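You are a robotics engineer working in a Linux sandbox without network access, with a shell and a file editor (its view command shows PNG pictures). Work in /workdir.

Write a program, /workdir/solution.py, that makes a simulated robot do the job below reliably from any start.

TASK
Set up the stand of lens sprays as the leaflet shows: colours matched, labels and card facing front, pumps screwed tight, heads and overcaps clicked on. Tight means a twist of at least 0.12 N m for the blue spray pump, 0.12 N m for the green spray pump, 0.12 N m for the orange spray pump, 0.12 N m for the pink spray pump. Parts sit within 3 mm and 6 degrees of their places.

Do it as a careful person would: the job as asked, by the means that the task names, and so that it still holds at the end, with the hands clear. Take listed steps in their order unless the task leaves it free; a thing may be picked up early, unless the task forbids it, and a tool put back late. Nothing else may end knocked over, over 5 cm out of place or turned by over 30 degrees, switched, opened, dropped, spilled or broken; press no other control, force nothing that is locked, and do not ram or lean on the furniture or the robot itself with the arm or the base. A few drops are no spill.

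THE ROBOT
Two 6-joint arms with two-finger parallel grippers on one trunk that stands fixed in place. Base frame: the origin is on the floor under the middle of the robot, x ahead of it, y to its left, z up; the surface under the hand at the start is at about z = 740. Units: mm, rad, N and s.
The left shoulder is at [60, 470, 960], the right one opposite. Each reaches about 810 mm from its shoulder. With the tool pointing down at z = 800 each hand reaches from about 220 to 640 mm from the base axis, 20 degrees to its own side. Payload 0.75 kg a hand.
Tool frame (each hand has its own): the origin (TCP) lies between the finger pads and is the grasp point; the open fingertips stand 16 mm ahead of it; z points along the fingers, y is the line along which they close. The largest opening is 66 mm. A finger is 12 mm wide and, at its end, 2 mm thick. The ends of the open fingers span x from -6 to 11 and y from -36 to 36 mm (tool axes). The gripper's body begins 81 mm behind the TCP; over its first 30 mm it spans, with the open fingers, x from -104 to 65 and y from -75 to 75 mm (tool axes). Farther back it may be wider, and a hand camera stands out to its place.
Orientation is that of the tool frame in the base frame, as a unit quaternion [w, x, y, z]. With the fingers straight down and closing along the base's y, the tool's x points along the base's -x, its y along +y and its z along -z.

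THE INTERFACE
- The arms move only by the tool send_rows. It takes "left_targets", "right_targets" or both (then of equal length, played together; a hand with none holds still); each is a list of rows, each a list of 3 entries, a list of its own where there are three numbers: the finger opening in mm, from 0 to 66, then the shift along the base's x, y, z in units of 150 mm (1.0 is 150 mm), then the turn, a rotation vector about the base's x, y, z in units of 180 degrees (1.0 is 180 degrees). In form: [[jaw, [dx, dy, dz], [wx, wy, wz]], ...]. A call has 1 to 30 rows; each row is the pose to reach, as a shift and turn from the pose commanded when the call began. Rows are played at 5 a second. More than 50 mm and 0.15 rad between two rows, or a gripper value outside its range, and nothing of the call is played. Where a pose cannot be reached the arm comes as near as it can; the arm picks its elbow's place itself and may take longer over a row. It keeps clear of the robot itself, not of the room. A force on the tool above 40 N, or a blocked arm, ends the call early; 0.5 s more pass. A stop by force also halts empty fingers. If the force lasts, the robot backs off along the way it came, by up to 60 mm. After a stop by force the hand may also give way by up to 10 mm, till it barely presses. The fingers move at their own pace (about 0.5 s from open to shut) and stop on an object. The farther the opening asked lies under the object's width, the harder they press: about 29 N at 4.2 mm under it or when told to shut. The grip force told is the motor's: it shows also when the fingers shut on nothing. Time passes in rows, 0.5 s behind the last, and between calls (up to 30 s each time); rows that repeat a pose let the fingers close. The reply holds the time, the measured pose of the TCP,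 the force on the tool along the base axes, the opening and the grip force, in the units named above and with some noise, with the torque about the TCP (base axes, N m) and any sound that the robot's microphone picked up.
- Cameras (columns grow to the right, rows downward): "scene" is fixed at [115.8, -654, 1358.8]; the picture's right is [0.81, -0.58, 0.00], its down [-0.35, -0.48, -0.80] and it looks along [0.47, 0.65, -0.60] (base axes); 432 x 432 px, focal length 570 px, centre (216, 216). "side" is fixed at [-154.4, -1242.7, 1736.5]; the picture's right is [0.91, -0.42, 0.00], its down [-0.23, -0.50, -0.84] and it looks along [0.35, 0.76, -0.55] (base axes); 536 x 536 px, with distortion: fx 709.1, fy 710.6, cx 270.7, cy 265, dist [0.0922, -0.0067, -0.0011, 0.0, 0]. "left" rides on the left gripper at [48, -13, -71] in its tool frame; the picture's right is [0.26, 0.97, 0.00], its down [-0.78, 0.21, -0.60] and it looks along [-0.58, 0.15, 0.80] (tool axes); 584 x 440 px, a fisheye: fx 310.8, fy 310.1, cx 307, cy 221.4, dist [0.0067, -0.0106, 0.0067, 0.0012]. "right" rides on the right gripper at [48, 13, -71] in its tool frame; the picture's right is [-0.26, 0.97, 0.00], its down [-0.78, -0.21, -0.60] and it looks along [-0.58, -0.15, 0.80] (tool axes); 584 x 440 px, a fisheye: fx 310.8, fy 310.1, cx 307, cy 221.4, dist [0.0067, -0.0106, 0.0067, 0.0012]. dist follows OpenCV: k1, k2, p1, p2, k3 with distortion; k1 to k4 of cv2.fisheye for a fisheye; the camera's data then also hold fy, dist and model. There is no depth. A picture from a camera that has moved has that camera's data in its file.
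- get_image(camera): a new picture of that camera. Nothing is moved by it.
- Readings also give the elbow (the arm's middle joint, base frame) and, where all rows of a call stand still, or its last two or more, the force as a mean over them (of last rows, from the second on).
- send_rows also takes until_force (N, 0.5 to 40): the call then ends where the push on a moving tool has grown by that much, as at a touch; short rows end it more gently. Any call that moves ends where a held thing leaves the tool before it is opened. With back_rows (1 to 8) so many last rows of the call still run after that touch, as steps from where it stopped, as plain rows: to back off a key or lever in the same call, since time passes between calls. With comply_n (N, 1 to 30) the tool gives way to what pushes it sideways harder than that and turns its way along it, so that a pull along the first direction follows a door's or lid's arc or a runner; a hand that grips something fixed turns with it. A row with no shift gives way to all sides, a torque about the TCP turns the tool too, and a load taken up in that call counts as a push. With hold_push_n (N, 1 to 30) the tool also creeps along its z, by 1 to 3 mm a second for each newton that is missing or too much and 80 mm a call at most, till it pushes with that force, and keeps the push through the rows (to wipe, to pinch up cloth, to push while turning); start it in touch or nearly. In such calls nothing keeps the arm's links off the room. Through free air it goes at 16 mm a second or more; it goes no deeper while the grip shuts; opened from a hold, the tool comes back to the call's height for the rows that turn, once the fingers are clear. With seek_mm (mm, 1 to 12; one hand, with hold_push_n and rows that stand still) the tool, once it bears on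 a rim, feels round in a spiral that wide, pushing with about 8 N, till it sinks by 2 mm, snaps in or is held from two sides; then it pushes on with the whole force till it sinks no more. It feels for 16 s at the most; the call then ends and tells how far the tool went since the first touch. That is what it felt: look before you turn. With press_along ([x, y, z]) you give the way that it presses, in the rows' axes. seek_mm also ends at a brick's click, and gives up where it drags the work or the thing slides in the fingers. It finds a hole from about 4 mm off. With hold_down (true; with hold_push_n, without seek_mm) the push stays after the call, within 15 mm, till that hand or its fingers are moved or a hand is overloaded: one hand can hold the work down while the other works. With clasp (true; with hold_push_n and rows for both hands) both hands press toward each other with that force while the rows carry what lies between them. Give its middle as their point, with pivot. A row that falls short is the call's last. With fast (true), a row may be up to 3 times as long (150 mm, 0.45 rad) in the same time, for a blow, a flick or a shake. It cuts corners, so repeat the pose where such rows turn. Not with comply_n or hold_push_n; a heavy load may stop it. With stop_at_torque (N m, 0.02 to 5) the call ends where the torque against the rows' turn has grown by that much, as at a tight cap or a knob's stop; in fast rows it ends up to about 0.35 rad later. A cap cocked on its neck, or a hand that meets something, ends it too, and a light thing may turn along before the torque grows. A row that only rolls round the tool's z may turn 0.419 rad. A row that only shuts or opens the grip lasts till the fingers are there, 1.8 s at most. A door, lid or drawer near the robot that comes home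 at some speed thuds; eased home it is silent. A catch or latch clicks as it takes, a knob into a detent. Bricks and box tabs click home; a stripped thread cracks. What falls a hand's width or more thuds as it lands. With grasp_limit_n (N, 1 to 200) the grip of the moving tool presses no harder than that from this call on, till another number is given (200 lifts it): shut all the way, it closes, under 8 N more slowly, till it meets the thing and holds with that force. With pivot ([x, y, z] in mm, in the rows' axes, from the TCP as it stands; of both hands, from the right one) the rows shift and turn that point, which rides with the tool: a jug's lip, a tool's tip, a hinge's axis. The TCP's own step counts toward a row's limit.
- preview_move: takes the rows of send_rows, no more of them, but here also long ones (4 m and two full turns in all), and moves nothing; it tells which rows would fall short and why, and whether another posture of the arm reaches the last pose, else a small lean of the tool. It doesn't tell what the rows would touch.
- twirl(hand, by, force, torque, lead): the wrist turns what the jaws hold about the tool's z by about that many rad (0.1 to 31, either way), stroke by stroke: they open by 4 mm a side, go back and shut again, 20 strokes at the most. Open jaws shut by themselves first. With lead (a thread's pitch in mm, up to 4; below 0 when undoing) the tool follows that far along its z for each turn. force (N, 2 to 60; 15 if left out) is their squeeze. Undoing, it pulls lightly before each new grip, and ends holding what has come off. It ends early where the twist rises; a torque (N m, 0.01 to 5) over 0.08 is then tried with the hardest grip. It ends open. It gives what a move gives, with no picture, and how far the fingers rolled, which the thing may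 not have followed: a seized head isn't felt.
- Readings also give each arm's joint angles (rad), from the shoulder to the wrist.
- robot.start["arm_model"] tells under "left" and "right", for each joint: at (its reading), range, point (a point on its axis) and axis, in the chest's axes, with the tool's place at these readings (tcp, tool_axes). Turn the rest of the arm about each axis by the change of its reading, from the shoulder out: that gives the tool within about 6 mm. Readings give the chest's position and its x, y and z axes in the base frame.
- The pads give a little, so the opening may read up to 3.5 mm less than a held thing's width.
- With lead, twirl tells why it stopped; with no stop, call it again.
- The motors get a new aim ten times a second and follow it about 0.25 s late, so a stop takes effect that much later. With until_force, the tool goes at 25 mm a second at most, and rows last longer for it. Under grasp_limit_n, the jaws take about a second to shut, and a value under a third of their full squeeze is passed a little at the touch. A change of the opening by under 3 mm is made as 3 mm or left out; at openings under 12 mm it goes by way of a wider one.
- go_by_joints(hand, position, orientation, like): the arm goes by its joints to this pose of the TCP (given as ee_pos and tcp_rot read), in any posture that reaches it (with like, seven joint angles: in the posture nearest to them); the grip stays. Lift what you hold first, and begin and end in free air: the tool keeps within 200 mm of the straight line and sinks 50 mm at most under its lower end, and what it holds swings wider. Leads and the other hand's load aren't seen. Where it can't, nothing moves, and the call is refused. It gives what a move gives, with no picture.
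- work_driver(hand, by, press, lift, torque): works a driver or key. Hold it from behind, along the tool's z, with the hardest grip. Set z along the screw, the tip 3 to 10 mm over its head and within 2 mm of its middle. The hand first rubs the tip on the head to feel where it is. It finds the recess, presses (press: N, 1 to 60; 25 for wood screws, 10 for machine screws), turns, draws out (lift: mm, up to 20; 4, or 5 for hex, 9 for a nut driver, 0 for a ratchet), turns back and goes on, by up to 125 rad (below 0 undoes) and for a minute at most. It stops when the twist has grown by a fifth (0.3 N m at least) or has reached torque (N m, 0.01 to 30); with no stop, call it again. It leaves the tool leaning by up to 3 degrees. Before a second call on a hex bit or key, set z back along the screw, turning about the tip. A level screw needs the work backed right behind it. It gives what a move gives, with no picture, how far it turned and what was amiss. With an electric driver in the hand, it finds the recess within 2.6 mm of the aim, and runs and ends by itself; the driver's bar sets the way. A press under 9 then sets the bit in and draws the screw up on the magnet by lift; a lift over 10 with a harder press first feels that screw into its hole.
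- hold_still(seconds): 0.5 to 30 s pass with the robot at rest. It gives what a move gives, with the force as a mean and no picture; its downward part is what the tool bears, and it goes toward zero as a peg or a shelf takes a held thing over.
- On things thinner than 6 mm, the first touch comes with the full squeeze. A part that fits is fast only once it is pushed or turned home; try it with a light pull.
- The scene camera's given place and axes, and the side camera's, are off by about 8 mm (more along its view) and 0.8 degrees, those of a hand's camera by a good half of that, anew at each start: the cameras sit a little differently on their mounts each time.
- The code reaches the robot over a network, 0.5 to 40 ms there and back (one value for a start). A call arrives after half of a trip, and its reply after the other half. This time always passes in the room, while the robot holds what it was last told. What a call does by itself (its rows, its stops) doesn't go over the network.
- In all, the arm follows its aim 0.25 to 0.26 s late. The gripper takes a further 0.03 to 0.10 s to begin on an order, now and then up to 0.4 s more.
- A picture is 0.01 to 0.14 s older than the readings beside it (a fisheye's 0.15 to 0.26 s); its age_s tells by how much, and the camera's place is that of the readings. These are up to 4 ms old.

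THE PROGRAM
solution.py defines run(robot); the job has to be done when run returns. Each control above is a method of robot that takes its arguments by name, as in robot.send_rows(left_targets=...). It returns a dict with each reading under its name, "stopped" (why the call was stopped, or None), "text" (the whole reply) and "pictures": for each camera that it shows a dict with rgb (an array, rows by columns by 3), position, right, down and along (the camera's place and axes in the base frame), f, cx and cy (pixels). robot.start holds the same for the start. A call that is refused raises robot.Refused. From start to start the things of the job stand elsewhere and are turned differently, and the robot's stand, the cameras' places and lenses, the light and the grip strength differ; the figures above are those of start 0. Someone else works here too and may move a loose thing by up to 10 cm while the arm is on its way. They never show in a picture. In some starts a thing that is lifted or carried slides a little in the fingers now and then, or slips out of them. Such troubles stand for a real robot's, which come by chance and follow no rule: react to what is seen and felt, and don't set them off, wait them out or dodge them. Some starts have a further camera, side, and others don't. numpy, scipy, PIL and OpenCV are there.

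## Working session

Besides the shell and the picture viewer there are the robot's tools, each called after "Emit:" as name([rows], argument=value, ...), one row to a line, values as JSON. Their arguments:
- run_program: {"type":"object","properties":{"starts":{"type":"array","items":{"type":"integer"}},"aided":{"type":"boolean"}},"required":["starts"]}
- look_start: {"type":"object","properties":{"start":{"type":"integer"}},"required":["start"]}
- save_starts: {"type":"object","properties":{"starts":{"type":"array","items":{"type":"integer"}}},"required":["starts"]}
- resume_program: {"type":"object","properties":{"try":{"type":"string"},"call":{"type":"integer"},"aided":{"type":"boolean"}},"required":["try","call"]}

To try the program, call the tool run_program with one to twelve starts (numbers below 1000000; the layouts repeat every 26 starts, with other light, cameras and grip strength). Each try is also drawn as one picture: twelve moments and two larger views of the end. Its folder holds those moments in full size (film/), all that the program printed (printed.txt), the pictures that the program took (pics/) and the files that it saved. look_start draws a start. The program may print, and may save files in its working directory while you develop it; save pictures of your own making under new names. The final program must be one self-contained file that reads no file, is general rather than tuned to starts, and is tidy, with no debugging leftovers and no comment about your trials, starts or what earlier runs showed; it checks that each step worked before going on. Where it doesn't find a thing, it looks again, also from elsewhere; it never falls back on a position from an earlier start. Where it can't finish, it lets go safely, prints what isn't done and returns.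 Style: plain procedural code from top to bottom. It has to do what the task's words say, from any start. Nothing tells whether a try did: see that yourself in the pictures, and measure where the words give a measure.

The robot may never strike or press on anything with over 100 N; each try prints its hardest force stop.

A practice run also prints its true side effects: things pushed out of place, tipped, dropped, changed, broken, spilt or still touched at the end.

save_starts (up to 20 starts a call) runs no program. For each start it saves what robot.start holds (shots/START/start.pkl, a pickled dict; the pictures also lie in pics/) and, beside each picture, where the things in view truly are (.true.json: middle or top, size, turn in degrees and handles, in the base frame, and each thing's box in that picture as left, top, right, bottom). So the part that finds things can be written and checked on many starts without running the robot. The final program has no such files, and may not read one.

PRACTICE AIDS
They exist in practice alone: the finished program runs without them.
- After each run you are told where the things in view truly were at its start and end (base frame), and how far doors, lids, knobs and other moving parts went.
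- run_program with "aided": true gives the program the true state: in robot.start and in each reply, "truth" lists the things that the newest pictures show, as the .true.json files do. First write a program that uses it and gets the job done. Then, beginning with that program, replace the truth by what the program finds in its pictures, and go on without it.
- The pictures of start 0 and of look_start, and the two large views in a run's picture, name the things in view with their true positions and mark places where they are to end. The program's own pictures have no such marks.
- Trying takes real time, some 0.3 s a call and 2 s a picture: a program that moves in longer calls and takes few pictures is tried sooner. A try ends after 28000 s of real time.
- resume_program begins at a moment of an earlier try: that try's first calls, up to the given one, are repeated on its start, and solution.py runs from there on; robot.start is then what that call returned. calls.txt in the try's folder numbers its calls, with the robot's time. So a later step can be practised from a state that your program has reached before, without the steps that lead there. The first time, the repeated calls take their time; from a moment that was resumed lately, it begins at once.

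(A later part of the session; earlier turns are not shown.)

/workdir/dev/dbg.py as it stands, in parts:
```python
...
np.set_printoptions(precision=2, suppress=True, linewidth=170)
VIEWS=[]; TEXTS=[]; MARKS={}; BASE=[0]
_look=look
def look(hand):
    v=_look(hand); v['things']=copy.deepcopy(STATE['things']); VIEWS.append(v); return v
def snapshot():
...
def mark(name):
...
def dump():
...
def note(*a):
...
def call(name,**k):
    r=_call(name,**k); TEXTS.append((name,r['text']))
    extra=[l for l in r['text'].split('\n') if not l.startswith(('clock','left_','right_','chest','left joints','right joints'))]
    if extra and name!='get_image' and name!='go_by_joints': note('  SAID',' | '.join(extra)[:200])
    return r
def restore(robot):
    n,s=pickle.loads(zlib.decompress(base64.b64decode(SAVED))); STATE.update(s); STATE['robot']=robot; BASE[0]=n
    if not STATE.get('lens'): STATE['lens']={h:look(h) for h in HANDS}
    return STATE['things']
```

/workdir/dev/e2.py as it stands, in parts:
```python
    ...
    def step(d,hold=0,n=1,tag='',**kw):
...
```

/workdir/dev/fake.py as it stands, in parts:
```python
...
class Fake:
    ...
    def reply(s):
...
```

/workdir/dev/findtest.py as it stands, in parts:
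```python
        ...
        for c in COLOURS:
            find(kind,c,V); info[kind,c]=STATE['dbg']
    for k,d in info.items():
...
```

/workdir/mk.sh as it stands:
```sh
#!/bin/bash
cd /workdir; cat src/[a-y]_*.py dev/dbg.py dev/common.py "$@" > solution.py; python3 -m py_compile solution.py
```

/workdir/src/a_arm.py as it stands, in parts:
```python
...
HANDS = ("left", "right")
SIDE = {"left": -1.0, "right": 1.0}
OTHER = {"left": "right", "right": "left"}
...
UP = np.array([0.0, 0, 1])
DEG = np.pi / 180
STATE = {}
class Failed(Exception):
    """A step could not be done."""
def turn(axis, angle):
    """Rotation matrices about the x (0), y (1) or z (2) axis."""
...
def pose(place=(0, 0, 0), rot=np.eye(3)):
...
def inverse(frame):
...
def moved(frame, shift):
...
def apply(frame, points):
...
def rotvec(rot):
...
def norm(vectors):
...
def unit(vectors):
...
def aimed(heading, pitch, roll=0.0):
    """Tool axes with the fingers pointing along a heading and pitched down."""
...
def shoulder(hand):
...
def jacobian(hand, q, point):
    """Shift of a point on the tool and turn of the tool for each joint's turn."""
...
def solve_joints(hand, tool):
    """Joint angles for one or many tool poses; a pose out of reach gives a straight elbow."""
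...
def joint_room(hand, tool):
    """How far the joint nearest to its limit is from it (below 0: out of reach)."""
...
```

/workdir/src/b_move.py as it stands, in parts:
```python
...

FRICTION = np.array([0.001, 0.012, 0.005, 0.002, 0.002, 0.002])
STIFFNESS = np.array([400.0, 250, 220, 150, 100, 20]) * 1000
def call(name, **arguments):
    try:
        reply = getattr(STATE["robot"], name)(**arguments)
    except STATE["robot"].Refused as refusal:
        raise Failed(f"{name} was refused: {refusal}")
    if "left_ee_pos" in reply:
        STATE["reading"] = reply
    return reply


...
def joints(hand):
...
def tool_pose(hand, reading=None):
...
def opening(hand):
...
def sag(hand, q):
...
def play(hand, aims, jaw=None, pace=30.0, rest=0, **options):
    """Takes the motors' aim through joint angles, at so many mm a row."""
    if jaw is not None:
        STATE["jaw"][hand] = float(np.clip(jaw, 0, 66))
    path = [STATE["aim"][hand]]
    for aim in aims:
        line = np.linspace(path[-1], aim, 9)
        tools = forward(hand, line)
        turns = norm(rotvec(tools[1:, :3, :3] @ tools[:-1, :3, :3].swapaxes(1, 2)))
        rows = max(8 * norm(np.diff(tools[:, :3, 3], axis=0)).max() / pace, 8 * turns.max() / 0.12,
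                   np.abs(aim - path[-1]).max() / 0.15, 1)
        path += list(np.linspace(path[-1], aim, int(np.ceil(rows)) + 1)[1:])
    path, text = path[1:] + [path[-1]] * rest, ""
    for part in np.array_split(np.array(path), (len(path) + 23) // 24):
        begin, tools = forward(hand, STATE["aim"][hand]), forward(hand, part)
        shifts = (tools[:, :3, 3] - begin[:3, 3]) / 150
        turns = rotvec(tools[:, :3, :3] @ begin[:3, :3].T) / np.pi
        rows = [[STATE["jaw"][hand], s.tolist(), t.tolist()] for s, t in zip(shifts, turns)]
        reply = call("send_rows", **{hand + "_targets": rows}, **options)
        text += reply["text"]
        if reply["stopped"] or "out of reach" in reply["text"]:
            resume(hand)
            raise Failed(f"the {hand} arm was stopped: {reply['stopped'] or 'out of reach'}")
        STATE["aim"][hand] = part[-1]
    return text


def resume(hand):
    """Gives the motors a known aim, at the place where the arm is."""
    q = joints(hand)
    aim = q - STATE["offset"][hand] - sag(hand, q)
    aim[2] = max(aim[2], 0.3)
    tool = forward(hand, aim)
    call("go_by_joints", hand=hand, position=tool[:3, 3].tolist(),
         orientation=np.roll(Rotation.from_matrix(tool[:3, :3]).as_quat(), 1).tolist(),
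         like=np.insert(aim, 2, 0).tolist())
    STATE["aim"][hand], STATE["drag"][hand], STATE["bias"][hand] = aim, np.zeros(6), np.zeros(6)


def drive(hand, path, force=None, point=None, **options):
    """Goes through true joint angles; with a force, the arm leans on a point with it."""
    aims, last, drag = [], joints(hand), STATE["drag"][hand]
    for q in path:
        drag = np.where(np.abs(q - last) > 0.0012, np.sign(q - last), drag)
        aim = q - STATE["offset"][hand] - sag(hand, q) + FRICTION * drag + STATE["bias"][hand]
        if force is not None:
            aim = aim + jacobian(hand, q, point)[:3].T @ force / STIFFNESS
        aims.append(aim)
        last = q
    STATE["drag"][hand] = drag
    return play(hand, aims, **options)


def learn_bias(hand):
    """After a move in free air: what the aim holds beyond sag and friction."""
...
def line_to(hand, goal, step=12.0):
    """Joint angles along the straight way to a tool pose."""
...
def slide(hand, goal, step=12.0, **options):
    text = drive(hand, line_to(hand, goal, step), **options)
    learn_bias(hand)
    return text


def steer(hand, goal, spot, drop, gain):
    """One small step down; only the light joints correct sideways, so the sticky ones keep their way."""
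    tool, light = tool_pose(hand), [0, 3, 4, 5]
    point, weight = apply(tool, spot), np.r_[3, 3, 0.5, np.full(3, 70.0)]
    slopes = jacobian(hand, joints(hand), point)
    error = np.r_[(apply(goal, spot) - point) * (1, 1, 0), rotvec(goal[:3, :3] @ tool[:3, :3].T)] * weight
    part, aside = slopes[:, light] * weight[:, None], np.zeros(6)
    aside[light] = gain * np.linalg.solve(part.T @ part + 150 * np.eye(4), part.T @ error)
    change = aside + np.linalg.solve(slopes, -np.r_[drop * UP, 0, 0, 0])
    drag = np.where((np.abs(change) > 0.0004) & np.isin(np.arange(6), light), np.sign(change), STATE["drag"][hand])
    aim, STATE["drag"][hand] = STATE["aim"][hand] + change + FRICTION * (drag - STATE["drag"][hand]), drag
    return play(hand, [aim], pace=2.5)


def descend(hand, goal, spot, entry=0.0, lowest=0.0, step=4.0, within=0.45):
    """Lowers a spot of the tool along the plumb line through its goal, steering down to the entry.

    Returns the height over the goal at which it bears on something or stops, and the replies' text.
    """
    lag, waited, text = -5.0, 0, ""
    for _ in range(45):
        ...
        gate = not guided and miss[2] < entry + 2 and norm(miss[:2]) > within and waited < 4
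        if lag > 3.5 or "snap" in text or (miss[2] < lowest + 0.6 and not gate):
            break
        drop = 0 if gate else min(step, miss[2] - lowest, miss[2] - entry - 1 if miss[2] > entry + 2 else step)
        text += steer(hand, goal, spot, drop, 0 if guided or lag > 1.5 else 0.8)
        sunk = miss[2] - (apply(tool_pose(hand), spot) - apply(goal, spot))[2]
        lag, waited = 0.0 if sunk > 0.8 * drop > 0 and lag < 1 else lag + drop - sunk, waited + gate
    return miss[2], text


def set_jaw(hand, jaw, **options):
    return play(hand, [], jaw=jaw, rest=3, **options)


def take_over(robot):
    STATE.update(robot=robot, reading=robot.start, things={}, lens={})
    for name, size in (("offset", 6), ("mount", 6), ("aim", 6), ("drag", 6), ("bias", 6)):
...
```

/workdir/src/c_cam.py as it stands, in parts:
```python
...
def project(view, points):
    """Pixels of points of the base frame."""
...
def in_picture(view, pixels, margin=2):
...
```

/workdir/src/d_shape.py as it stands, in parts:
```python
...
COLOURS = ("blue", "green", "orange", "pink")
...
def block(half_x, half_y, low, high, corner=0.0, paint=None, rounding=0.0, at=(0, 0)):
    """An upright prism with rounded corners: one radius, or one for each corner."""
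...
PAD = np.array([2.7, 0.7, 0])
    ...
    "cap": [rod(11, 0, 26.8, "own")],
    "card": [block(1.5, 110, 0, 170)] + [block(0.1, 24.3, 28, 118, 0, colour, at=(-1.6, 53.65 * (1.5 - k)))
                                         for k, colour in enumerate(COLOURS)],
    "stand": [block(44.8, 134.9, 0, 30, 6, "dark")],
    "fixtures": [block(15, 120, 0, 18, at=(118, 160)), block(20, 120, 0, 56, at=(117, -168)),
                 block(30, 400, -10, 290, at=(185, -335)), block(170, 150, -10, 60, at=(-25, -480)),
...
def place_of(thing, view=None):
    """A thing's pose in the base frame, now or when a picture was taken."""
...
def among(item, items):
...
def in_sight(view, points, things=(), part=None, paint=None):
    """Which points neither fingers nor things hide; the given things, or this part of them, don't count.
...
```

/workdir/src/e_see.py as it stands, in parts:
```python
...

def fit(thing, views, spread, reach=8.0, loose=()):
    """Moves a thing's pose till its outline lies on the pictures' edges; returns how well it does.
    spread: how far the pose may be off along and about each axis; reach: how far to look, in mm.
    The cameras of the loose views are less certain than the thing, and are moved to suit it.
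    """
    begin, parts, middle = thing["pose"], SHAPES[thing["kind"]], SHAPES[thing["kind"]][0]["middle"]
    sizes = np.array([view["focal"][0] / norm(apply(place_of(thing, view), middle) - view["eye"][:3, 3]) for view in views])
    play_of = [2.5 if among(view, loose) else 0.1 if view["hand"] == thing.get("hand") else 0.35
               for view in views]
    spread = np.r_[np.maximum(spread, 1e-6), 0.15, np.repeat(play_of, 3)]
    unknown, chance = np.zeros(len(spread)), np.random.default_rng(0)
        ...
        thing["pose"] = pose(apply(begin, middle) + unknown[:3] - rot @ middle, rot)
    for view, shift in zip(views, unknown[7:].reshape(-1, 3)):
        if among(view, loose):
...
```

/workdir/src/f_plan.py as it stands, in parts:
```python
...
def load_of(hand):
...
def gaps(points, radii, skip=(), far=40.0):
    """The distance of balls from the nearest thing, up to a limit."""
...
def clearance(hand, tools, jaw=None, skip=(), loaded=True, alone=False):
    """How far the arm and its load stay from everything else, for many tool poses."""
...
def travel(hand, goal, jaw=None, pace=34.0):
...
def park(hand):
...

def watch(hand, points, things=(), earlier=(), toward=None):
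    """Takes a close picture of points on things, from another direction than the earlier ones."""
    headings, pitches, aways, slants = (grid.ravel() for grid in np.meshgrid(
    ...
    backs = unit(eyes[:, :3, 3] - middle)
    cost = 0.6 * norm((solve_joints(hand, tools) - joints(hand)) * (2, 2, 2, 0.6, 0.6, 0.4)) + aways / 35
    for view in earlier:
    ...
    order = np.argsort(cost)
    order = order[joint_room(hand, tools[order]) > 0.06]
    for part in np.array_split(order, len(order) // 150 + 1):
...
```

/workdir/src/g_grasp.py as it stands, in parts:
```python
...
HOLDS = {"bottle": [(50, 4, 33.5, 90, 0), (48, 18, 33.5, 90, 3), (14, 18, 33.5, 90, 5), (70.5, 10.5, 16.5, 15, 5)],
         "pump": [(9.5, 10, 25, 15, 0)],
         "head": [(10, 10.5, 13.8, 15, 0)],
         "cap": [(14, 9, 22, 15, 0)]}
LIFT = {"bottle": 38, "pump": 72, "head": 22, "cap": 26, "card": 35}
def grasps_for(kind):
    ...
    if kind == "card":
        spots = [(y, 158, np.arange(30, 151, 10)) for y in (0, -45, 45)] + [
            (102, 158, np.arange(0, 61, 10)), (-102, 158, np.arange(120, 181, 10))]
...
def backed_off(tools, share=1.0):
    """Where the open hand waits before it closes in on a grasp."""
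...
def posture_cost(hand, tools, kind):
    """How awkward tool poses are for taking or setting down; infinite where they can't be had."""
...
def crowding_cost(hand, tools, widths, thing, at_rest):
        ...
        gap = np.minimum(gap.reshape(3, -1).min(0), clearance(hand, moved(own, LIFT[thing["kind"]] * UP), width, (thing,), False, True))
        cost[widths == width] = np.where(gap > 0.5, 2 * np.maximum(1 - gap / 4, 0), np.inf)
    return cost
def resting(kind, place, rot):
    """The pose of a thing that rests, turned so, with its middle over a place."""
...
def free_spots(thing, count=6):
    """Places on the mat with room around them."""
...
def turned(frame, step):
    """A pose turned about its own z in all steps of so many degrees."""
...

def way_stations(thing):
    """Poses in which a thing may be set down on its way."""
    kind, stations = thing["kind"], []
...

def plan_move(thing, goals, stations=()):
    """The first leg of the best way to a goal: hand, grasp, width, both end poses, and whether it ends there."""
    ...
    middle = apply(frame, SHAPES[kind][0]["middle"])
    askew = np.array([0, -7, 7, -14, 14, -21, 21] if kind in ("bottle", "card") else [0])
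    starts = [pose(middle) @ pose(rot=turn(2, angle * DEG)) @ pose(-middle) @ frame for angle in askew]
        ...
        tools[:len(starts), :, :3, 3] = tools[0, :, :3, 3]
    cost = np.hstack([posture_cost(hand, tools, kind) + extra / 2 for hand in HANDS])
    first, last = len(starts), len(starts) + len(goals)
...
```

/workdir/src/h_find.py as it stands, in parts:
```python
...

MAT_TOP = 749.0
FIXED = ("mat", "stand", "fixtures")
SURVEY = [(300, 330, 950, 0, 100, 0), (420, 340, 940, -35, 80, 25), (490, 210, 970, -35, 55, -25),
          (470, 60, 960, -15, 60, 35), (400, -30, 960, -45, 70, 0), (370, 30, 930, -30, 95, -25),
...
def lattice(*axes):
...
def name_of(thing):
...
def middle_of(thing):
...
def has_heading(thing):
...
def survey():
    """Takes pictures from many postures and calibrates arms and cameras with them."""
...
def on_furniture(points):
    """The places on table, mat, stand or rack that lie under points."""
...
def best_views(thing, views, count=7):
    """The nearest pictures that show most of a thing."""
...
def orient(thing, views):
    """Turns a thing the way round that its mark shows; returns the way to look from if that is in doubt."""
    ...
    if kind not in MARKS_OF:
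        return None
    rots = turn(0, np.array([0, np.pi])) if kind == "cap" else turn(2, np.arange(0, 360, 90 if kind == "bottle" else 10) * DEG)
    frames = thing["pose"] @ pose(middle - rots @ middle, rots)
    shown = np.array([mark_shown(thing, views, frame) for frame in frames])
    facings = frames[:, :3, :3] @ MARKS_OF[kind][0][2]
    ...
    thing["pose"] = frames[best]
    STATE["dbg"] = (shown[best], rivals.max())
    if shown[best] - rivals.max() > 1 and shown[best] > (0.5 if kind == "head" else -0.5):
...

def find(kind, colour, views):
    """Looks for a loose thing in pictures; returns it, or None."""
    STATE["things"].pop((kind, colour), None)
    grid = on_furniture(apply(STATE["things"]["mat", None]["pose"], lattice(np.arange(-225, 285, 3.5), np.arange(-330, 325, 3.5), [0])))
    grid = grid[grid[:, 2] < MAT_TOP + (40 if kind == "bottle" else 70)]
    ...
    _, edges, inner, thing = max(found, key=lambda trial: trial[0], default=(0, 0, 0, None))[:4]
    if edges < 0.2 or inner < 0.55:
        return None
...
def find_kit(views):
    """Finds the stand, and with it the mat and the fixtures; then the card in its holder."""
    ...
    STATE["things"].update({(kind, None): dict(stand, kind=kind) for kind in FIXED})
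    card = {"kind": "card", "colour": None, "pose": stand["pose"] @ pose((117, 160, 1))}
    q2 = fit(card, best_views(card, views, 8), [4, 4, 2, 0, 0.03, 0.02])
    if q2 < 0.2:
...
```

```bash
cd /workdir && python3 - <<'EOF'
def sub(f,*pairs):
    s=open(f).read()
    for a,b in zip(pairs[::2],pairs[1::2]):
        assert s.count(a)==1,(f,a,s.count(a)); s=s.replace(a,b)
    open(f,'w').write(s)
open('/workdir/dev/sub.py','w').write('''def sub(f,*pairs):
    s=open(f).read()
    for a,b in zip(pairs[::2],pairs[1::2]):
        assert s.count(a)==1,(f,a,s.count(a)); s=s.replace(a,b)
    open(f,'w').write(s)
def cut(f,a,b,new=''):
    s=open(f).read(); i=s.index(a); j=s.index(b,i) if b else len(s); open(f,'w').write(s[:i]+new+s[j:])
''')
exec(open('/workdir/dev/sub.py').read())
sub('src/d_shape.py','block(0.1, 24.3, 28, 118, 0, colour, at=(-1.6, 53.65 * (1.5 - k)))','block(0.1, 24.4, 24, 117.3, 0, colour, at=(-1.6, 53.75 * (1.5 - k)))',
 'block(15, 120, 0, 18, at=(118, 160))','block(14, 122, 0, 18, at=(119, 160))')
sub('src/b_move.py','FRICTION = np.array([0.001, 0.012, 0.005, 0.002, 0.002, 0.002])','FRICTION = np.array([0.0012, 0.012, 0.005, 0.0035, 0.005, 0.003])',
 '''        STATE["reading"] = reply
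''','''        STATE["reading"] = reply
    STATE["snaps"] += "heard: snap" in reply["text"]
''',
 '''    aim = q - STATE["offset"][hand] - sag(hand, q)
    aim[2]''','''    aim = q - STATE["offset"][hand] - sag(hand, q) + STATE["bias"][hand]
    aim[2]''',
 '''    STATE["aim"][hand], STATE["drag"][hand], STATE["bias"][hand] = aim, np.zeros(6), np.zeros(6)''','''    STATE["aim"][hand], STATE["drag"][hand] = aim, np.zeros(6)''',
 'things={}, lens={})','things={}, lens={}, snaps=0)',
 '''    path, text = path[1:] + [path[-1]] * rest, ""
''','''    path = path[1:] + [path[-1]] * rest
''','''        text += reply["text"]
''','','''        STATE["aim"][hand] = part[-1]
    return text
''','''        STATE["aim"][hand] = part[-1]
''','    return play(hand, aims, **options)','    play(hand, aims, **options)',
 '''    text = drive(hand, line_to(hand, goal, step), **options)
    learn_bias(hand)
    return text
''','''    drive(hand, line_to(hand, goal, step), **options)
    learn_bias(hand)
''','    return play(hand, [aim], pace=2.5)','    play(hand, [aim], pace=2.5)',
 'bears on something or stops, and the replies\' text.','bears on something or stops.',
 'lag, waited, text = -5.0, 0, ""','lag, waited, snaps = -5.0, 0, STATE["snaps"]','"snap" in text or (miss','STATE["snaps"] > snaps or (miss',
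 'text += steer(','steer(','return miss[2], text','return miss[2]','    return play(hand, [], jaw=jaw','    play(hand, [], jaw=jaw')
sub('src/e_see.py','def fit(thing, views, spread, reach=8.0, loose=()):','def fit(thing, views, spread, reach=8.0):',
 '''    The cameras of the loose views are less certain than the thing, and are moved to suit it.
''','','''    play_of = [2.5 if among(view, loose) else 0.1 if view["hand"] == thing.get("hand") else 0.35
               for view in views]
''','''    play_of = [0.1 if view["hand"] == thing.get("hand") or len(views) == 1 else 0.35 for view in views]
''','''    begin, parts, middle = thing["pose"]''','''    if not views:
        return 0.0
    begin, parts, middle = thing["pose"]''')
cut('src/e_see.py','    for view, shift in zip(views, unknown[7:]','    STATE["dbg"]')
sub('src/f_plan.py','def watch(hand, points, things=(), earlier=(), toward=None):\n    """Takes a close picture','def watch(hand, points, things=(), earlier=(), toward=None, away=150):\n    """Takes a picture',
 '+ aways / 35','+ np.abs(aways - away) / 35','order = order[joint_room(hand, tools[order]) > 0.06]','order = order[(joint_room(hand, tools[order]) > 0.06) & (tools[order, 2, 3] > MAT_TOP + 100)]')
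sub('src/g_grasp.py','for y in (0, -45, 45)]','for y in (0, -60, 60)]','''        cost[widths == width] = np.where(gap > 0.5,''','''        gap -= 4 * (thing["kind"] == "card")
        cost[widths == width] = np.where(gap > 0.5,''',
 'def plan_move(thing, goals, stations=()):','def plan_move(thing, goals, stations=(), hands=HANDS):',
 '''    askew = np.array([0, -7, 7, -14, 14, -21, 21] if kind in ("bottle", "card") else [0])''','''    askew = np.array({"bottle": [0, -7, 7, -14, 14, -21, 21], "card": [0, 4, 8, 11, 14, 17, 20]}.get(kind, [0]))''',
 'extra / 2 for hand in HANDS])','extra / 2 + (0 if hand in hands else np.inf) for hand in HANDS])')
s=open('src/g_grasp.py').read()
s=s.replace('def way_stations(thing):\n    """Poses in which a thing may be set down on its way."""','def way_stations(thing):\n    """Poses in which a thing may be set down on the mat on its way."""')
open('src/g_grasp.py','w').write(s)
sub('src/h_find.py','''def find(kind, colour, views):
    """Looks for a loose thing in pictures; returns it, or None."""
    STATE["things"].pop((kind, colour), None)
''','''def find(sought, views):
    """Looks for a loose thing in pictures; tells whether it is found."""
    kind, colour = sought["kind"], sought["colour"]
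    STATE["things"].pop((kind, colour), None)
    if not views:
        return False
''','''        return None
    STATE["things"][kind, colour] = thing
    return thing
''','''        return False
    STATE["things"][kind, colour] = sought
    sought.update(pose=thing["pose"], hand=None, base=None)
    return True


def view_of(points, things=(), earlier=(), toward=None, away=150):
    """A picture of points by the free hand that is better placed for it, or None."""
    for hand in sorted(HANDS, key=lambda hand: norm(shoulder(hand) - points[0])):
        if not load_of(hand):
            if not load_of(OTHER[hand]):
                park(OTHER[hand])
            view = watch(hand, points, things, earlier, toward, away)
            if view:
                return view
    return None


def search(thing, views):
    """Looks over ever more of the table, outward from where a thing was thought to be, till it is found."""
    spots = on_furniture(apply(STATE["things"]["mat", None]["pose"], lattice(np.arange(-200, 270, 30), np.arange(-300, 301, 30), [0])))
    spots = spots[spots[:, 2] < MAT_TOP + 70] + 10 * UP
    spots = spots[gaps(spots, 0) > 0]
    spots = spots[np.argsort(norm(spots - middle_of(thing)))]
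    for _ in range(25):
        for view in views:
            spots = spots[~(in_picture(view, project(view, spots), 20) & in_sight(view, spots) & (norm(spots - view["eye"][:3, 3]) < 400))]
        if not len(spots):
            break
        view, spots = view_of(spots[:1], toward=UP, away=250), spots[1:]
        if view:
            views.append(view)
            if find(thing, views):
                return
    raise Failed(f"the {name_of(thing)} is not found")


def inspect(thing):
    """Makes sure by fresh pictures where a thing is and which way round."""
    views, toward = [], None
    for _ in range(5):
        view = view_of(middle_of(thing)[None], [thing], views, toward, 150 if views else 220)
        views += [view] if view else []
        if thing.get("base") and fit_resting(thing, views, 3, 3) > 0.2:
            thing["sure"] = True
            return
        if not find(thing, views):
            search(thing, views)
        toward = orient(thing, views)
        note("inspect", name_of(thing), middle_of(thing), thing["pose"][:3, 0], thing["pose"][2, 2], toward, STATE["dbg"])
        thing["sure"] = toward is None
        if thing["sure"] and len(best_views(thing, views)) > 1:
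            break
    fit_resting(thing, best_views(thing, views), 2)


def find_all(views):
    """Finds the kit and its parts; a part that is not found is first sought behind the card."""
    find_kit(views)
    hidden = STATE["things"]["card", None]["pose"] @ pose((70, 0, 0))
    parts = {(kind, colour): {"kind": kind, "colour": colour, "pose": hidden, "sure": False}
             for kind in ("pump", "bottle", "cap", "head") for colour in COLOURS}
    for thing in [thing for thing in parts.values() if find(thing, views)]:
        seen = best_views(thing, views)
        thing["sure"] = orient(thing, views) is None and len(seen) > 2
        fit(thing, seen, [2, 2, 1.5, 0, 0, 0.1 * has_heading(thing)], 4)
    for key, thing in parts.items():
        if key not in STATE["things"]:
            attempt(inspect, thing, 1)
    return parts
''','pose((117, 160, 1))}','pose(GROOVE)}','''    card = {"kind": "card", "colour": None,''','''    card = {"kind": "card", "colour": None, "sure": True,''','[4, 4, 2, 0, 0.03, 0.02])','[4, 4, 2, 0, 0.05, 0.02])',
 'MAT_TOP = 749.0\n','MAT_TOP = 749.0\nSLOT, GROOVE = np.array([30.0, 0, 10]), np.array([119.4, 160, 0])\n',
 'if edges < 0.2 or inner < 0.55:','if edges < 0.2 or inner < 0.55 or edges + inner < 0.9:')
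sub('dev/findtest.py','find(kind,c,V);','find(dict(kind=kind,colour=c),V);')
sub('dev/dbg.py',"v['things']=copy.deepcopy(STATE['things']); VIEWS","v['things']=copy.deepcopy(STATE['things']); v['truth']=TRUTH[0]; VIEWS","BASE=[0]\n","BASE=[0]; TRUTH=[None]\n","TEXTS.append((name,r['text']))","TEXTS.append((name,r['text'])); TRUTH[0]=r.get('truth')",
 "STATE.update(s); STATE['robot']","STATE['snaps']=0; STATE.update(s); STATE['robot']")
EOF
cat > src/i_ops.py <<'EOF'


# ---------------------------------------------------------------- taking and setting down

GRIP = {"bottle": 20, "pump": 20, "head": 200, "cap": 200, "card": 200}


def fit_resting(thing, views, wide=4.0, high=1.5):
    b = thing["pose"]
    lean = 0.02 * (thing["kind"] == "card")
    quality = fit(thing, views, [wide, wide, high, lean, lean, (0.04 if thing["kind"] in HOLDS else 0.005) * wide * has_heading(thing)], 2 * wide)
    if thing["kind"] == "stand":
        for kind in FIXED:
            STATE["things"][kind, None]["pose"] = thing["pose"]
    note("rest fit", name_of(thing), quality, thing["pose"][:3, 3] - b[:3, 3], rotvec(thing["pose"][:3, :3] @ b[:3, :3].T) / DEG)
    return quality


def fit_held(thing, views):
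    """Measures how a thing sits in the fingers, which it may have slid in."""
    begin, trials = thing["pose"], []
    if opening(thing["hand"]) < thing["width"] - max(1.2, 0.2 * thing["width"]):
        raise Failed(f"the {name_of(thing)} has slipped out")
    swivel = np.r_[0, 0, 0, np.abs(begin[:3, 2])] * {"head": 0.04, "card": 0.03}.get(thing["kind"], 0)
    for spread, reach, merit in (([1.5, 0.4, 1.5, 0.02, 0.05, 0.02], 4, 1), ([4, 0.4, 4, 0.02, 0.2, 0.02], 10, 0.8)):
        thing["pose"] = begin
        trials.append((merit * fit(thing, views, spread + swivel, reach), thing["pose"]))
    quality, thing["pose"] = max(trials, key=lambda trial: trial[0])
    note("held fit", name_of(thing), trials[0][0], trials[1][0], thing["pose"][:3, 3] - begin[:3, 3], rotvec(thing["pose"][:3, :3] @ begin[:3, :3].T) / DEG)
    return quality


def grip(hand, force):
    play(hand, [], jaw=0, rest=7, grasp_limit_n=force)
    return opening(hand)


def is_free(hand, tool, jaw=None, margin=8.0):
    return joint_room(hand, tool) > 0 and clearance(hand, tool[None], jaw)[0] > margin


def close_in(hand, thing, grasp, jaw):
    """Brings the open fingers round a thing, and measures its place on the way."""
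    tool, views = thing["pose"] @ grasp, []
    if thing["kind"] == "card":
        stops = [moved(backed_off(tool, 2), -aside * thing["pose"][:3, 0]) for aside in (80, 40)] + [backed_off(tool, 1.2)]
    else:
        stops = [backed_off(tool, 2.5), backed_off(tool, 1.2)]
    stops = [stop for stop in stops if is_free(hand, stop, jaw, 3)] or [backed_off(tool)]
    begin = thing["pose"][:3, 3]
    for stop in stops:
        travel(hand, moved(stop, thing["pose"][:3, 3] - begin), jaw=jaw)
        views.append(look(hand))
        if fit_resting(thing, views if thing["kind"] == "card" else views[-1:]) < 0.18:
            raise Failed(f"the {name_of(thing)} is not where it was")
    slide(hand, moved(backed_off(thing["pose"] @ grasp, 0.3), 8 * UP), pace=12, rest=1)
    if thing["kind"] != "card":
        fit_resting(thing, [views[-1], look(hand)], 2)
    slide(hand, moved(thing["pose"] @ grasp, 4 * UP), pace=6)
    descend(hand, thing["pose"] @ grasp, PAD + (0, 0, 10), within=0.8)


def take(thing, plan):
    """Grips a thing as planned; from the other hand, if that one holds it."""
    hand, kind, giver = plan["hand"], thing["kind"], thing.get("hand")
    if not giver:
        park(OTHER[hand])
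    thing.update(pose=place_of(thing), hand=None)
    try:
        close_in(hand, thing, plan["take"], min(plan["width"] + (26 if plan["askew"] or kind == "card" else 12), 66))
        width = grip(hand, GRIP[kind])
        note("width", width, STATE["reading"][hand + "_gripper_force"])
        if not max(plan["width"] - 4, 1) < width < plan["width"] + (5 if plan["askew"] else 2.5):
            raise Failed(f"the fingers did not close on the {name_of(thing)}")
    except Failed:
        if giver:
            thing.update(pose=inverse(tool_pose(giver)) @ thing["pose"], hand=giver)
        raise
    if giver:
        withdraw(giver, 30)
    thing.update(pose=inverse(tool_pose(hand)) @ thing["pose"], hand=hand, base=None, width=min(width, plan["width"] - 1))
    if not giver:
        slide(hand, moved(tool_pose(hand), LIFT[kind] * UP), step=6, pace=8, rest=1)
    centre_in_hand(thing, plan)
    if kind != "card":
        fit_held(thing, [look(hand)])


def centre_in_hand(thing, plan):
    """The closing fingers centre a thing between them and square it to their faces."""
    nominal, now = inverse(plan["grasp"]), thing["pose"]
    contact = apply(plan["grasp"], PAD + (0, 0, 8))
    rot = turn(1, rotvec(now[:3, :3] @ nominal[:3, :3].T)[1]) @ nominal[:3, :3]
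    thing["pose"] = pose(apply(now, contact) * (1, 0, 1) + (0, PAD[1], 0) - rot @ contact, rot)


def withdraw(hand, jaw):
    """Opens the fingers and backs off as far as there is room."""
    set_jaw(hand, jaw)
    for tool in [backed_off(tool_pose(hand), share) for share in (1.3, 1, 0.6)] + [moved(tool_pose(hand), 25 * UP)]:
        if joint_room(hand, tool) > -0.05:
            return slide(hand, tool, pace=8, rest=1)


def let_go(thing, base=None):
    hand = thing["hand"]
    drive(hand, [joints(hand)], pace=4)
    thing.update(pose=place_of(thing), hand=None, base=base)
    withdraw(hand, thing["width"] + (22 if thing["kind"] == "card" else 12))
    return hand


def tool_for(thing, goal, height=0.0):
    return moved(goal @ inverse(thing["pose"]), height * UP)


def best_goal(thing, goals, height=20.0):
    """Of several goals for a held thing, the one that its hand reaches best."""
    hand, tools = thing["hand"], tool_for(thing, np.array(goals))
    room = np.minimum(joint_room(hand, tools), joint_room(hand, moved(tools, height * UP)))
    gap = np.full(len(tools), -np.inf)
    if (room > -0.08).any():
        gap[room > -0.08] = clearance(hand, tools[room > -0.08], opening(hand) + 10, loaded=False, alone=True)
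    if gap.max() < -2:
        raise Failed(f"the {name_of(thing)} cannot be brought to its place as it is held")
    reach = solve_joints(hand, tools)[:, 2]
    return goals[np.argmax(np.minimum(gap, 4) + 8 * np.minimum(room, 0.3) + 3 * np.minimum(reach, 1.2))]


def set_down(thing, goal):
    """Sets a held thing down on the mat."""
    hand = thing["hand"]
    travel(hand, tool_for(thing, goal, 22))
    fit_held(thing, [look(hand)])
    slide(hand, tool_for(thing, goal, 9), pace=6)
    descend(hand, tool_for(thing, goal), thing["pose"][:3, 3], 4, -6, 3, 2)
    let_go(thing)
    thing["pose"] = pose(thing["pose"][:3, 3], goal[:3, :3])
    if fit_resting(thing, [look(hand)], 3, 2) < 0.2:
        thing["sure"] = False


def line_up(thing, goal, base, height):
    """Brings a held thing right over its goal on a base, as the hand's camera sees both; returns that goal."""
    hand = thing["hand"]
    above = tool_for(thing, goal, height + 15)
    back = moved(above, 6 * UP - 28 * unit(above[:3, 2] * (1, 1, 0)))
    travel(hand, back if is_free(hand, back, margin=3) else moved(above, 10 * UP))
    views = [look(hand)]
    fit_held(thing, views)
    slide(hand, tool_for(thing, goal, height + 15), pace=10, rest=1)
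    views.append(look(hand))
    if fit_held(thing, views[1:]) < 0.12:
        raise Failed(f"the {name_of(thing)} is not seen in the hand")
    on_base = apply(inverse(base["pose"]), goal[:3, 3])
    if fit_resting(base, views, 3, 2.5) < 0.15:
        raise Failed(f"the {name_of(base)} is not where it was")
    return best_goal(thing, [pose(apply(base["pose"], on_base), goal[:3, :3])], height)


def come_down(thing, goal, gate, lowest, step=4.0):
    """Lowers a held thing from above a gate till it bears on something; returns its height over the goal."""
    hand = thing["hand"]
    drive(hand, solve_joints(hand, np.array([tool_for(thing, goal, gate + up) for up in (6, 16, 10, 5)])), pace=4)
    learn_bias(hand)
    height = descend(hand, tool_for(thing, goal), thing["pose"][:3, 3], gate, lowest, step)
    note("  down", name_of(thing), place_of(thing)[:3, 3] - goal[:3, 3], STATE["reading"][hand + "_wrist_force"])
    return height


def along_sight(thing, goal, rise):
    """A goal moved along the camera's line of sight, where its place is least sure, till it is so much higher."""
    sight = goal[:3, 3] - (tool_for(thing, goal, 15) @ STATE["lens"][thing["hand"]]["mount"])[:3, 3]
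    return moved(goal, np.clip(rise, -3, 3) * sight / min(sight[2], -0.45 * norm(sight)))


def tries_round(thing, goal, step):
    """A goal and others a little beside it, first along the way that the hand points."""
    ahead = unit(tool_for(thing, goal)[:3, 2] * (1, 1, 0))
    return [moved(goal, step * (a * ahead + b * np.cross(UP, ahead))) for a, b in ((0, 0), (1, 0), (-1, 0), (0, 1), (0, -1))]


def insert(thing, goal, base, gates, passed, step):
    """Lowers a held thing through narrow gates; where it bears on a rim, it is lifted and tried anew."""
    for _ in range(3):
        goal = line_up(thing, goal, base, gates[0])
        height = come_down(thing, goal, gates[0], -5) if len(gates) == 1 else pass_gates(thing, goal, gates)
        if height < passed:
            return goal
        gate = min(gates, key=lambda gate: abs(gate - height))
        for trial in tries_round(thing, along_sight(thing, goal, height - gate), step):
            if pass_gates(thing, trial, [lower for lower in gates if lower <= gate]) < passed:
                return trial
        slide(thing["hand"], moved(tool_pose(thing["hand"]), (gates[0] - gate + 22) * UP), pace=6)
    raise Failed(f"the {name_of(thing)} does not go into its place")


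def pass_gates(thing, goal, gates):
    if len(gates) == 1:
        return come_down(thing, goal, gates[0], -5)
    height = come_down(thing, goal, gates[0], gates[0] - 12)
    return height if height > gates[0] - 9 else descend(thing["hand"], tool_for(thing, goal), thing["pose"][:3, 3], gates[1], -5)


def press(thing, steps):
    """Leans on a held thing by so many steps of a few newtons, or till it snaps home."""
    hand, begin, snaps = thing["hand"], place_of(thing)[:3, 3], STATE["snaps"]
    for _ in range(steps):
        push = jacobian(hand, joints(hand), begin)[:3].T @ (-3.5 * UP) / STIFFNESS
        play(hand, [STATE["aim"][hand] + push], pace=3, rest=2)
        note("   press", place_of(thing)[:3, 3] - begin, STATE["reading"][hand + "_mean force"])
        if STATE["snaps"] > snaps or STATE["reading"][hand + "_wrist_force"][2] > 34 or norm(place_of(thing)[:3, 3] - begin) > 9:
            break


def pick_up(thing, goals, necks=()):
    """Takes a thing in a grasp that suits one of its goals; where none does, it is set down on the way."""
    for _ in range(5):
        if not thing["sure"]:
            inspect(thing)
        stations = way_stations(thing) + [frame for bottle in necks for frame in turned(bottle["pose"] @ pose(62 * UP), 30)]
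        if thing["sure"]:
            plan = plan_move(thing, goals, stations)
        else:
            plan = plan_move(thing, [frame for frame in stations if norm(rotvec(frame[:3, :3] @ thing["pose"][:3, :3].T)) > 1])
        if plan is None:
            raise Failed(f"no way is found to move the {name_of(thing)}")
        note("PLAN", name_of(thing), STATE["dbg"])
        take(thing, plan)
        if plan["last"] and thing["sure"]:
            return plan["goal"]
        under = [bottle for bottle in necks if norm((bottle["pose"] - plan["goal"])[:2, 3]) < 1]
        if under:
            drop_in(thing, plan["goal"], under[0])
        else:
            set_down(thing, plan["goal"])
    raise Failed(f"the {name_of(thing)} could not be taken the right way round")


def clear_hands(thing):
    """After a mishap: sets down what the hands hold, and frees them."""
    for hand in HANDS:
        load = load_of(hand)
        if load and opening(hand) < load["width"] - max(1.2, 0.2 * load["width"]):
            load.update(pose=place_of(load), hand=None, sure=False)
            load["pose"] = moved(load["pose"], (MAT_TOP + 15 - middle_of(load)[2]) * UP)
            STATE["things"].pop((load["kind"], load["colour"]))
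        elif load and load["kind"] != "card":
            slide(hand, moved(tool_pose(hand), LIFT[load["kind"]] * UP), pace=8)
            rot = place_of(load)[:3, :3]
            as_held = [resting(load["kind"], spot, turn(2, yaw * DEG) @ rot) for spot in free_spots(load) for yaw in range(0, 360, 30)]
            try:
                goal = best_goal(load, way_stations(load) or as_held)
            except Failed:
                goal = best_goal(load, as_held)
            set_down(load, goal)
        if not load_of(hand) and clearance(hand, tool_pose(hand)[None])[0] < 15:
            withdraw(hand, max(opening(hand) + 12, STATE["jaw"][hand]))
    thing["sure"] = False


def attempt(step, thing, tries=4):
    """Does a step on a thing, if need be several times; tells whether it worked."""
    for _ in range(tries):
        try:
            step(thing)
            return True
        except Failed as trouble:
            print(f"{name_of(thing)}: {trouble}")
            note("TROUBLE", step.__name__, BASE[0] + len(TEXTS))
        for _ in range(3):
            try:
                clear_hands(thing)
                break
            except Failed as trouble:
                print(f"while freeing the hands: {trouble}")
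    return False
EOF
cat > src/j_job.py <<'EOF'


# ---------------------------------------------------------------- the steps of the leaflet

TWIST = 0.12


def part(kind, colour=None):
    return STATE["things"][kind, colour]


def pocket(colour):
    return part("stand")["pose"] @ pose((-14, 90 - 60 * COLOURS.index(colour), 10))


def on_top(base, height):
    """The place on a base at a height, facing the way that the stand faces."""
    return pose(apply(base["pose"], height * UP), part("stand")["pose"][:3, :3])


def misplacement(thing, base, goal, hand):
    """Looks how far a thing that was let go lies off its goal on a base: the shift, and the turn about the upright."""
    on_base, views = apply(inverse(base["pose"]), goal[:3, 3]), [look(hand)]
    back = backed_off(tool_pose(hand), 1.2)
    if is_free(hand, back):
        slide(hand, back, rest=1)
        views.append(look(hand))
    thing["pose"] = pose(thing["pose"][:3, 3], goal[:3, :3])
    if min(fit_resting(base, views, 2, 2), fit_resting(thing, views, 2, 3)) < 0.15:
        raise Failed(f"the {name_of(thing)} is not seen in its place")
    shift = thing["pose"][:3, 3] - apply(base["pose"], on_base)
    note("MISS", name_of(thing), shift, rotvec(thing["pose"][:3, :3] @ part("stand")["pose"][:3, :3].T)[2] / DEG)
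    return shift, rotvec(thing["pose"][:3, :3] @ part("stand")["pose"][:3, :3].T)[2]


def stand_bottle(bottle):
    stand = part("stand")
    goal = insert(bottle, pick_up(bottle, [pocket(bottle["colour"])]), stand, [20], 6, 2.0)
    shift, yaw = misplacement(bottle, stand, pocket(bottle["colour"]), let_go(bottle, stand))
    if norm(shift) > 4.5 or abs(yaw) > 6 * DEG:
        raise Failed("it does not sit in its pocket")
    bottle["pose"] = pose(pocket(bottle["colour"])[:3, 3] + shift * (0.4, 0.4, 0), bottle["pose"][:3, :3])


def drop_in(pump, goal, bottle):
    """Sets a held pump loosely on a bottle's neck."""
    goal = insert(pump, best_goal(pump, turned(goal, 15), 80), bottle, [62, 12], 9, 1.5)
    shift, _ = misplacement(pump, bottle, on_top(bottle, 68), let_go(pump, bottle))
    if norm(shift) > 4.5:
        raise Failed("it does not sit on the neck")


def screwing_arc(pump):
    """The hand, and its grasps along the best stroke round a pump's collar."""
    best = (-np.inf, None, None)
    for hand in HANDS:
        for pitch in (35, 45, 55, 65):
            rots = aimed(np.arange(170, -171, -10) * DEG, pitch * DEG)
            grasps = pose(10.5 * UP - rots @ (PAD + (0, 0, 10)), rots)
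            tools = moved(grasps, pump["pose"][:3, 3])
            cost = posture_cost(hand, tools, "head")
            cost[clearance(hand, moved(tools, -6 * UP), 36, (pump,), alone=True) < 0] = np.inf
            for count in (13, 10, 7, 4):
                merits = count / 2 - np.lib.stride_tricks.sliding_window_view(cost, count).max(1)
                if merits.max() > best[0]:
                    best = (merits.max(), hand, grasps[merits.argmax():][:count])
    if best[1] is None:
        raise Failed("neither hand can turn it")
    return best[1:]


def stroke(hand, pump, grasps, force):
    """Turns the fingers round a pump, shut with a force or open, and goes back; returns the twists read."""
    middle, twists = pump["pose"][:3, 3], []
    if force:
        grip(hand, force)
    for piece in np.array_split(solve_joints(hand, moved(grasps[1:], middle)), min(len(grasps) - 1, 6)):
        drive(hand, piece, force=-2 * UP * bool(force), point=middle, pace=12, rest=1)
        twists.append(STATE["reading"][hand + "_ft_torque"][2])
    drive(hand, [joints(hand)])
    set_jaw(hand, 36)
    drive(hand, solve_joints(hand, moved(grasps[::-1], middle + 2 * UP)), pace=25)
    learn_bias(hand)
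    return np.array(twists)


def screw_tight(pump, bottle):
    """Turns a pump down its thread stroke by stroke, till the fingers slip at well over the twist asked for."""
    hand, grasps = screwing_arc(pump)
    note("ARC", hand, len(grasps), np.arctan2(grasps[0, 1, 2], grasps[0, 0, 2]) / DEG, np.arcsin(-grasps[0, 2, 2]) / DEG)
    park(OTHER[hand])
    pump["pose"] = pose(pump["pose"][:3, 3])
    close_in(hand, pump, grasps[0], 36)
    free, turns, force, firm = stroke(hand, pump, grasps, 0), 0.0, 14.0, 0
    while turns < 7:
        fit_resting(pump, [look(hand)], 1.5, 1.0)
        descend(hand, pump["pose"] @ grasps[0], PAD + (0, 0, 10), within=0.8)
        twists = stroke(hand, pump, grasps, force) - free
        turns += (len(grasps) - 1) / 36
        twist = np.mean(twists[len(twists) // 3:])
        note("STROKE", turns, force, twist, twists, pump["pose"][2, 3] - bottle["pose"][2, 3])
        firm = firm + 1 if twist > 1.35 * TWIST else 0
        if firm == 2:
            break
        if not firm and (twist > 0.07 or turns > 4):
            force = min(force * 1.35, 40)
    withdraw(hand, 36)
    shift, _ = misplacement(pump, bottle, on_top(bottle, 62), hand)
    if firm < 2 or norm(shift) > 3.5:
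        raise Failed("it is not screwed home tight")
    pump["pose"] = on_top(bottle, 62)


def fit_pump(pump):
    bottle = part("bottle", pump["colour"])
    if pump.get("base") is bottle and not pump["sure"]:
        inspect(pump)
    if pump.get("base") is not bottle:
        taken = [other.get("base") for other in STATE["things"].values()]
        necks = [other for other in STATE["things"].values()
                 if other["kind"] == "bottle" and other.get("base") and other is not bottle and not among(other, taken)]
        drop_in(pump, pick_up(pump, turned(on_top(bottle, 62), 15), necks), bottle)
    mark("screw_" + pump["colour"])
    screw_tight(pump, bottle)


def feel_round(head, goal):
    """Lets the arm feel for the stem in a small spiral; returns the head's height over its goal."""
    call("send_rows", **{head["hand"] + "_targets": [[0, [0, 0, 0], [0, 0, 0]]] * 3}, hold_push_n=8, seek_mm=3, press_along=[0, 0, -1])
    note("  sought", place_of(head)[:3, 3] - goal[:3, 3])
    height = (place_of(head) - goal)[2, 3]
    resume(head["hand"])
    return height


def click_head(head):
    """The stem's top is first touched beside the socket, which tells its true height and so its true place."""
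    pump = part("pump", head["colour"])
    goal, snaps = pick_up(head, [on_top(pump, 25)]), STATE["snaps"]
    mark("head_" + head["colour"])
    for _ in range(3):
        goal = line_up(head, on_top(pump, 25), pump, 5)
        rim = come_down(head, moved(goal, 4 * tool_for(head, goal)[:3, 1] * (1, 1, 0)), 7, -2, 2.0)
        goal = along_sight(head, goal, rim - 4.9)
        for number, trial in enumerate(tries_round(head, goal, 1.2)):
            come_down(head, trial, 5, -3, 2.0)
            if STATE["snaps"] == snaps:
                press(head, 2)
            sunk = rim - (place_of(head) - goal)[2, 3] - np.clip(rim - 4.9, -3, 3)
            if STATE["snaps"] == snaps and sunk < 2.3 and number >= 2:
                sunk = 4.9 - feel_round(head, goal)
            if STATE["snaps"] == snaps and sunk >= 2.3:
                press(head, 12)
            if STATE["snaps"] > snaps or sunk >= 2.3:
                break
        if STATE["snaps"] > snaps:
            break
        slide(head["hand"], moved(tool_pose(head["hand"]), 22 * UP), pace=6)
    else:
        raise Failed("it does not click on")
    shift, yaw = misplacement(head, pump, on_top(pump, 25), let_go(head, pump))
    if norm(shift) > 3.5 or abs(yaw) > 6 * DEG:
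        raise Failed("it does not sit right on its pump")
    head["pose"] = on_top(pump, 25)


def click_cap(cap):
    pump = part("pump", cap["colour"])
    goal, snaps = pick_up(cap, turned(on_top(pump, 14.9), 15)), STATE["snaps"]
    for _ in range(3):
        insert(cap, best_goal(cap, turned(on_top(pump, 14.9), 15), 45), pump, [24], 9, 2.0)
        if STATE["snaps"] == snaps:
            press(cap, 12)
        if STATE["snaps"] > snaps:
            break
        slide(cap["hand"], moved(tool_pose(cap["hand"]), 35 * UP), pace=6)
    else:
        raise Failed("it does not click on")
    cap["pose"], hand = cap["pose"], let_go(cap, pump)
    cap["pose"] = on_top(pump, 14.9)
    shift, _ = misplacement(cap, pump, on_top(pump, 14.9), hand)
    if norm(shift) > 3.5:
        raise Failed("it does not sit right on its pump")


def sight_card(card, view):
    """Measures from the free hand's picture how the held card lies to the stand."""
    stand, known = part("stand"), part("stand")["pose"]
    quality = fit(stand, [view], [3, 3, 3, 0.006, 0.006, 0.008])
    fix, stand["pose"] = known @ inverse(stand["pose"]), known
    tool, jaw = view["hands"][view["hand"]]
    view["eye"], view["hands"][view["hand"]] = fix @ view["eye"], (fix @ tool, jaw)
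    if min(quality, fit_held(card, [view])) < 0.2:
        raise Failed("the card is not seen over the stand")


def slot_card(card, place, depth):
    """Puts the card into a groove with its far corner first, watched by the other hand's camera."""
    stand = part("stand")
    goal = stand["pose"] @ pose(place)
    if not card.get("hand"):
        plan = plan_move(card, [goal])
        if plan is None:
            between = stand["pose"] @ pose((-70, 0, 150))
            plan = plan_move(card, [between])
            if plan is None:
                raise Failed("no way is found to take it")
            note("PLAN card", STATE["dbg"])
            take(card, plan)
            travel(card["hand"], tool_for(card, between))
            plan = plan_move(card, [goal], hands=[OTHER[card["hand"]]])
            if plan is None:
                raise Failed("no way is found to hand it over")
        note("PLAN card", STATE["dbg"])
        take(card, plan)
    mark("card_held")
    hand, far = card["hand"], SIDE[card["hand"]]
    corner = np.array([0, 110 * far, 0])
    tilted = goal @ pose(corner - (0, 1.0 * far, 0), turn(0, -3.5 * DEG * far)) @ pose(-corner)
    park(OTHER[hand])
    travel(hand, tool_for(card, tilted, depth + 20))
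    seen = apply(goal, [corner + (0, 0, depth + 4), corner * 0.7 + (0, 0, depth + 70), corner * 0.1 + (0, 0, depth + 90)])
    view = watch(OTHER[hand], seen, [card, stand], toward=apply(goal, (-1, far, 0.8)) - goal[:3, 3], away=220)
    if view is None:
        raise Failed("the groove cannot be watched")
    sight_card(card, view)
    for aside in (0, 0, 0.6, -0.6, 0, 1.2, -1.2, 0.6, -0.6, 1.8, -1.8, 0):
        trial = moved(tilted, aside * goal[:3, 0])
        drive(hand, solve_joints(hand, np.array([tool_for(card, trial, depth + up) for up in (16, 11, 7)])), pace=4)
        learn_bias(hand)
        for _ in range(12):
            sight_card(card, look(OTHER[hand]))
            miss = (apply(place_of(card), corner) - apply(trial, corner)) @ goal[:3, :3] - depth * UP
            note("  corner", miss, rotvec(place_of(card)[:3, :3] @ trial[:3, :3].T) / DEG)
            lined = abs(miss[0]) < 0.45 and abs(miss[1]) < 1.2
            if miss[2] < -2 or (miss[2] < 0.6 and not lined):
                break
            steer(hand, tool_for(card, trial), apply(card["pose"], corner), min(miss[2] - 2, 3) if miss[2] > 3 else 2 * lined, 0.7 * (miss[2] > 0.6))
        if miss[2] < -2:
            break
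    else:
        raise Failed("its corner does not find the groove")
    mark("card_in")
    trial = moved(tilted, miss[0] * goal[:3, 0] + aside * goal[:3, 0] + 1.0 * far * goal[:3, 1])
    for height in np.arange(depth - 6, 0, -4):
        for _ in range(2):
            steer(hand, tool_for(card, trial), apply(card["pose"], corner), 2, 0.5)
        sight_card(card, look(OTHER[hand]))
        note("  going", apply(inverse(goal) @ place_of(card), [corner, -corner]).ravel(), STATE["reading"][hand + "_wrist_force"])
    drive(hand, line_to(hand, tool_for(card, goal, -1), 2), pace=2)
    sight_card(card, look(OTHER[hand]))
    note("  level", apply(inverse(goal) @ place_of(card), [corner, -corner]).ravel(), STATE["reading"][hand + "_wrist_force"])
    if apply(inverse(goal) @ place_of(card), [corner, -corner])[:, 2].max() > depth - 6:
        slide(hand, moved(tool_pose(hand), 30 * UP), pace=5)
        raise Failed("it does not go into the groove")
    let_go(card, stand)
    view = look(OTHER[hand])
    fit_resting(stand, [view], 2, 2)
    fit_resting(card, [view], 2, 3)
    shift = apply(inverse(stand["pose"] @ pose(place)) @ card["pose"], [corner, -corner])
    note("MISS card", shift.ravel(), rotvec(card["pose"][:3, :3]) / DEG)
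    if np.abs(shift[:, 2]).max() > 3:
        raise Failed("it does not sit down in the groove")


def card_to_slot(card):
    slot_card(card, SLOT, 20)


def card_to_holder(card):
    slot_card(card, GROOVE, 18)
EOF
cat > dev/e12.py <<'EOF'
def run(robot):
  try:
    take_over(robot); parts=find_all(survey()); mark('found')
    for k,t in parts.items():
        if not t['sure']: note('unsure',k,middle_of(t))
    card=part('card')
    if attempt(card_to_slot,card,2) and part('stand')['pose'][0,3]<550:
        mark('parked'); attempt(card_to_holder,card,2)
  finally: dump()
EOF
./mk.sh dev/e12.py && git add -A src dev && git commit -qm wip
```

```text
bash: git: command not found
```

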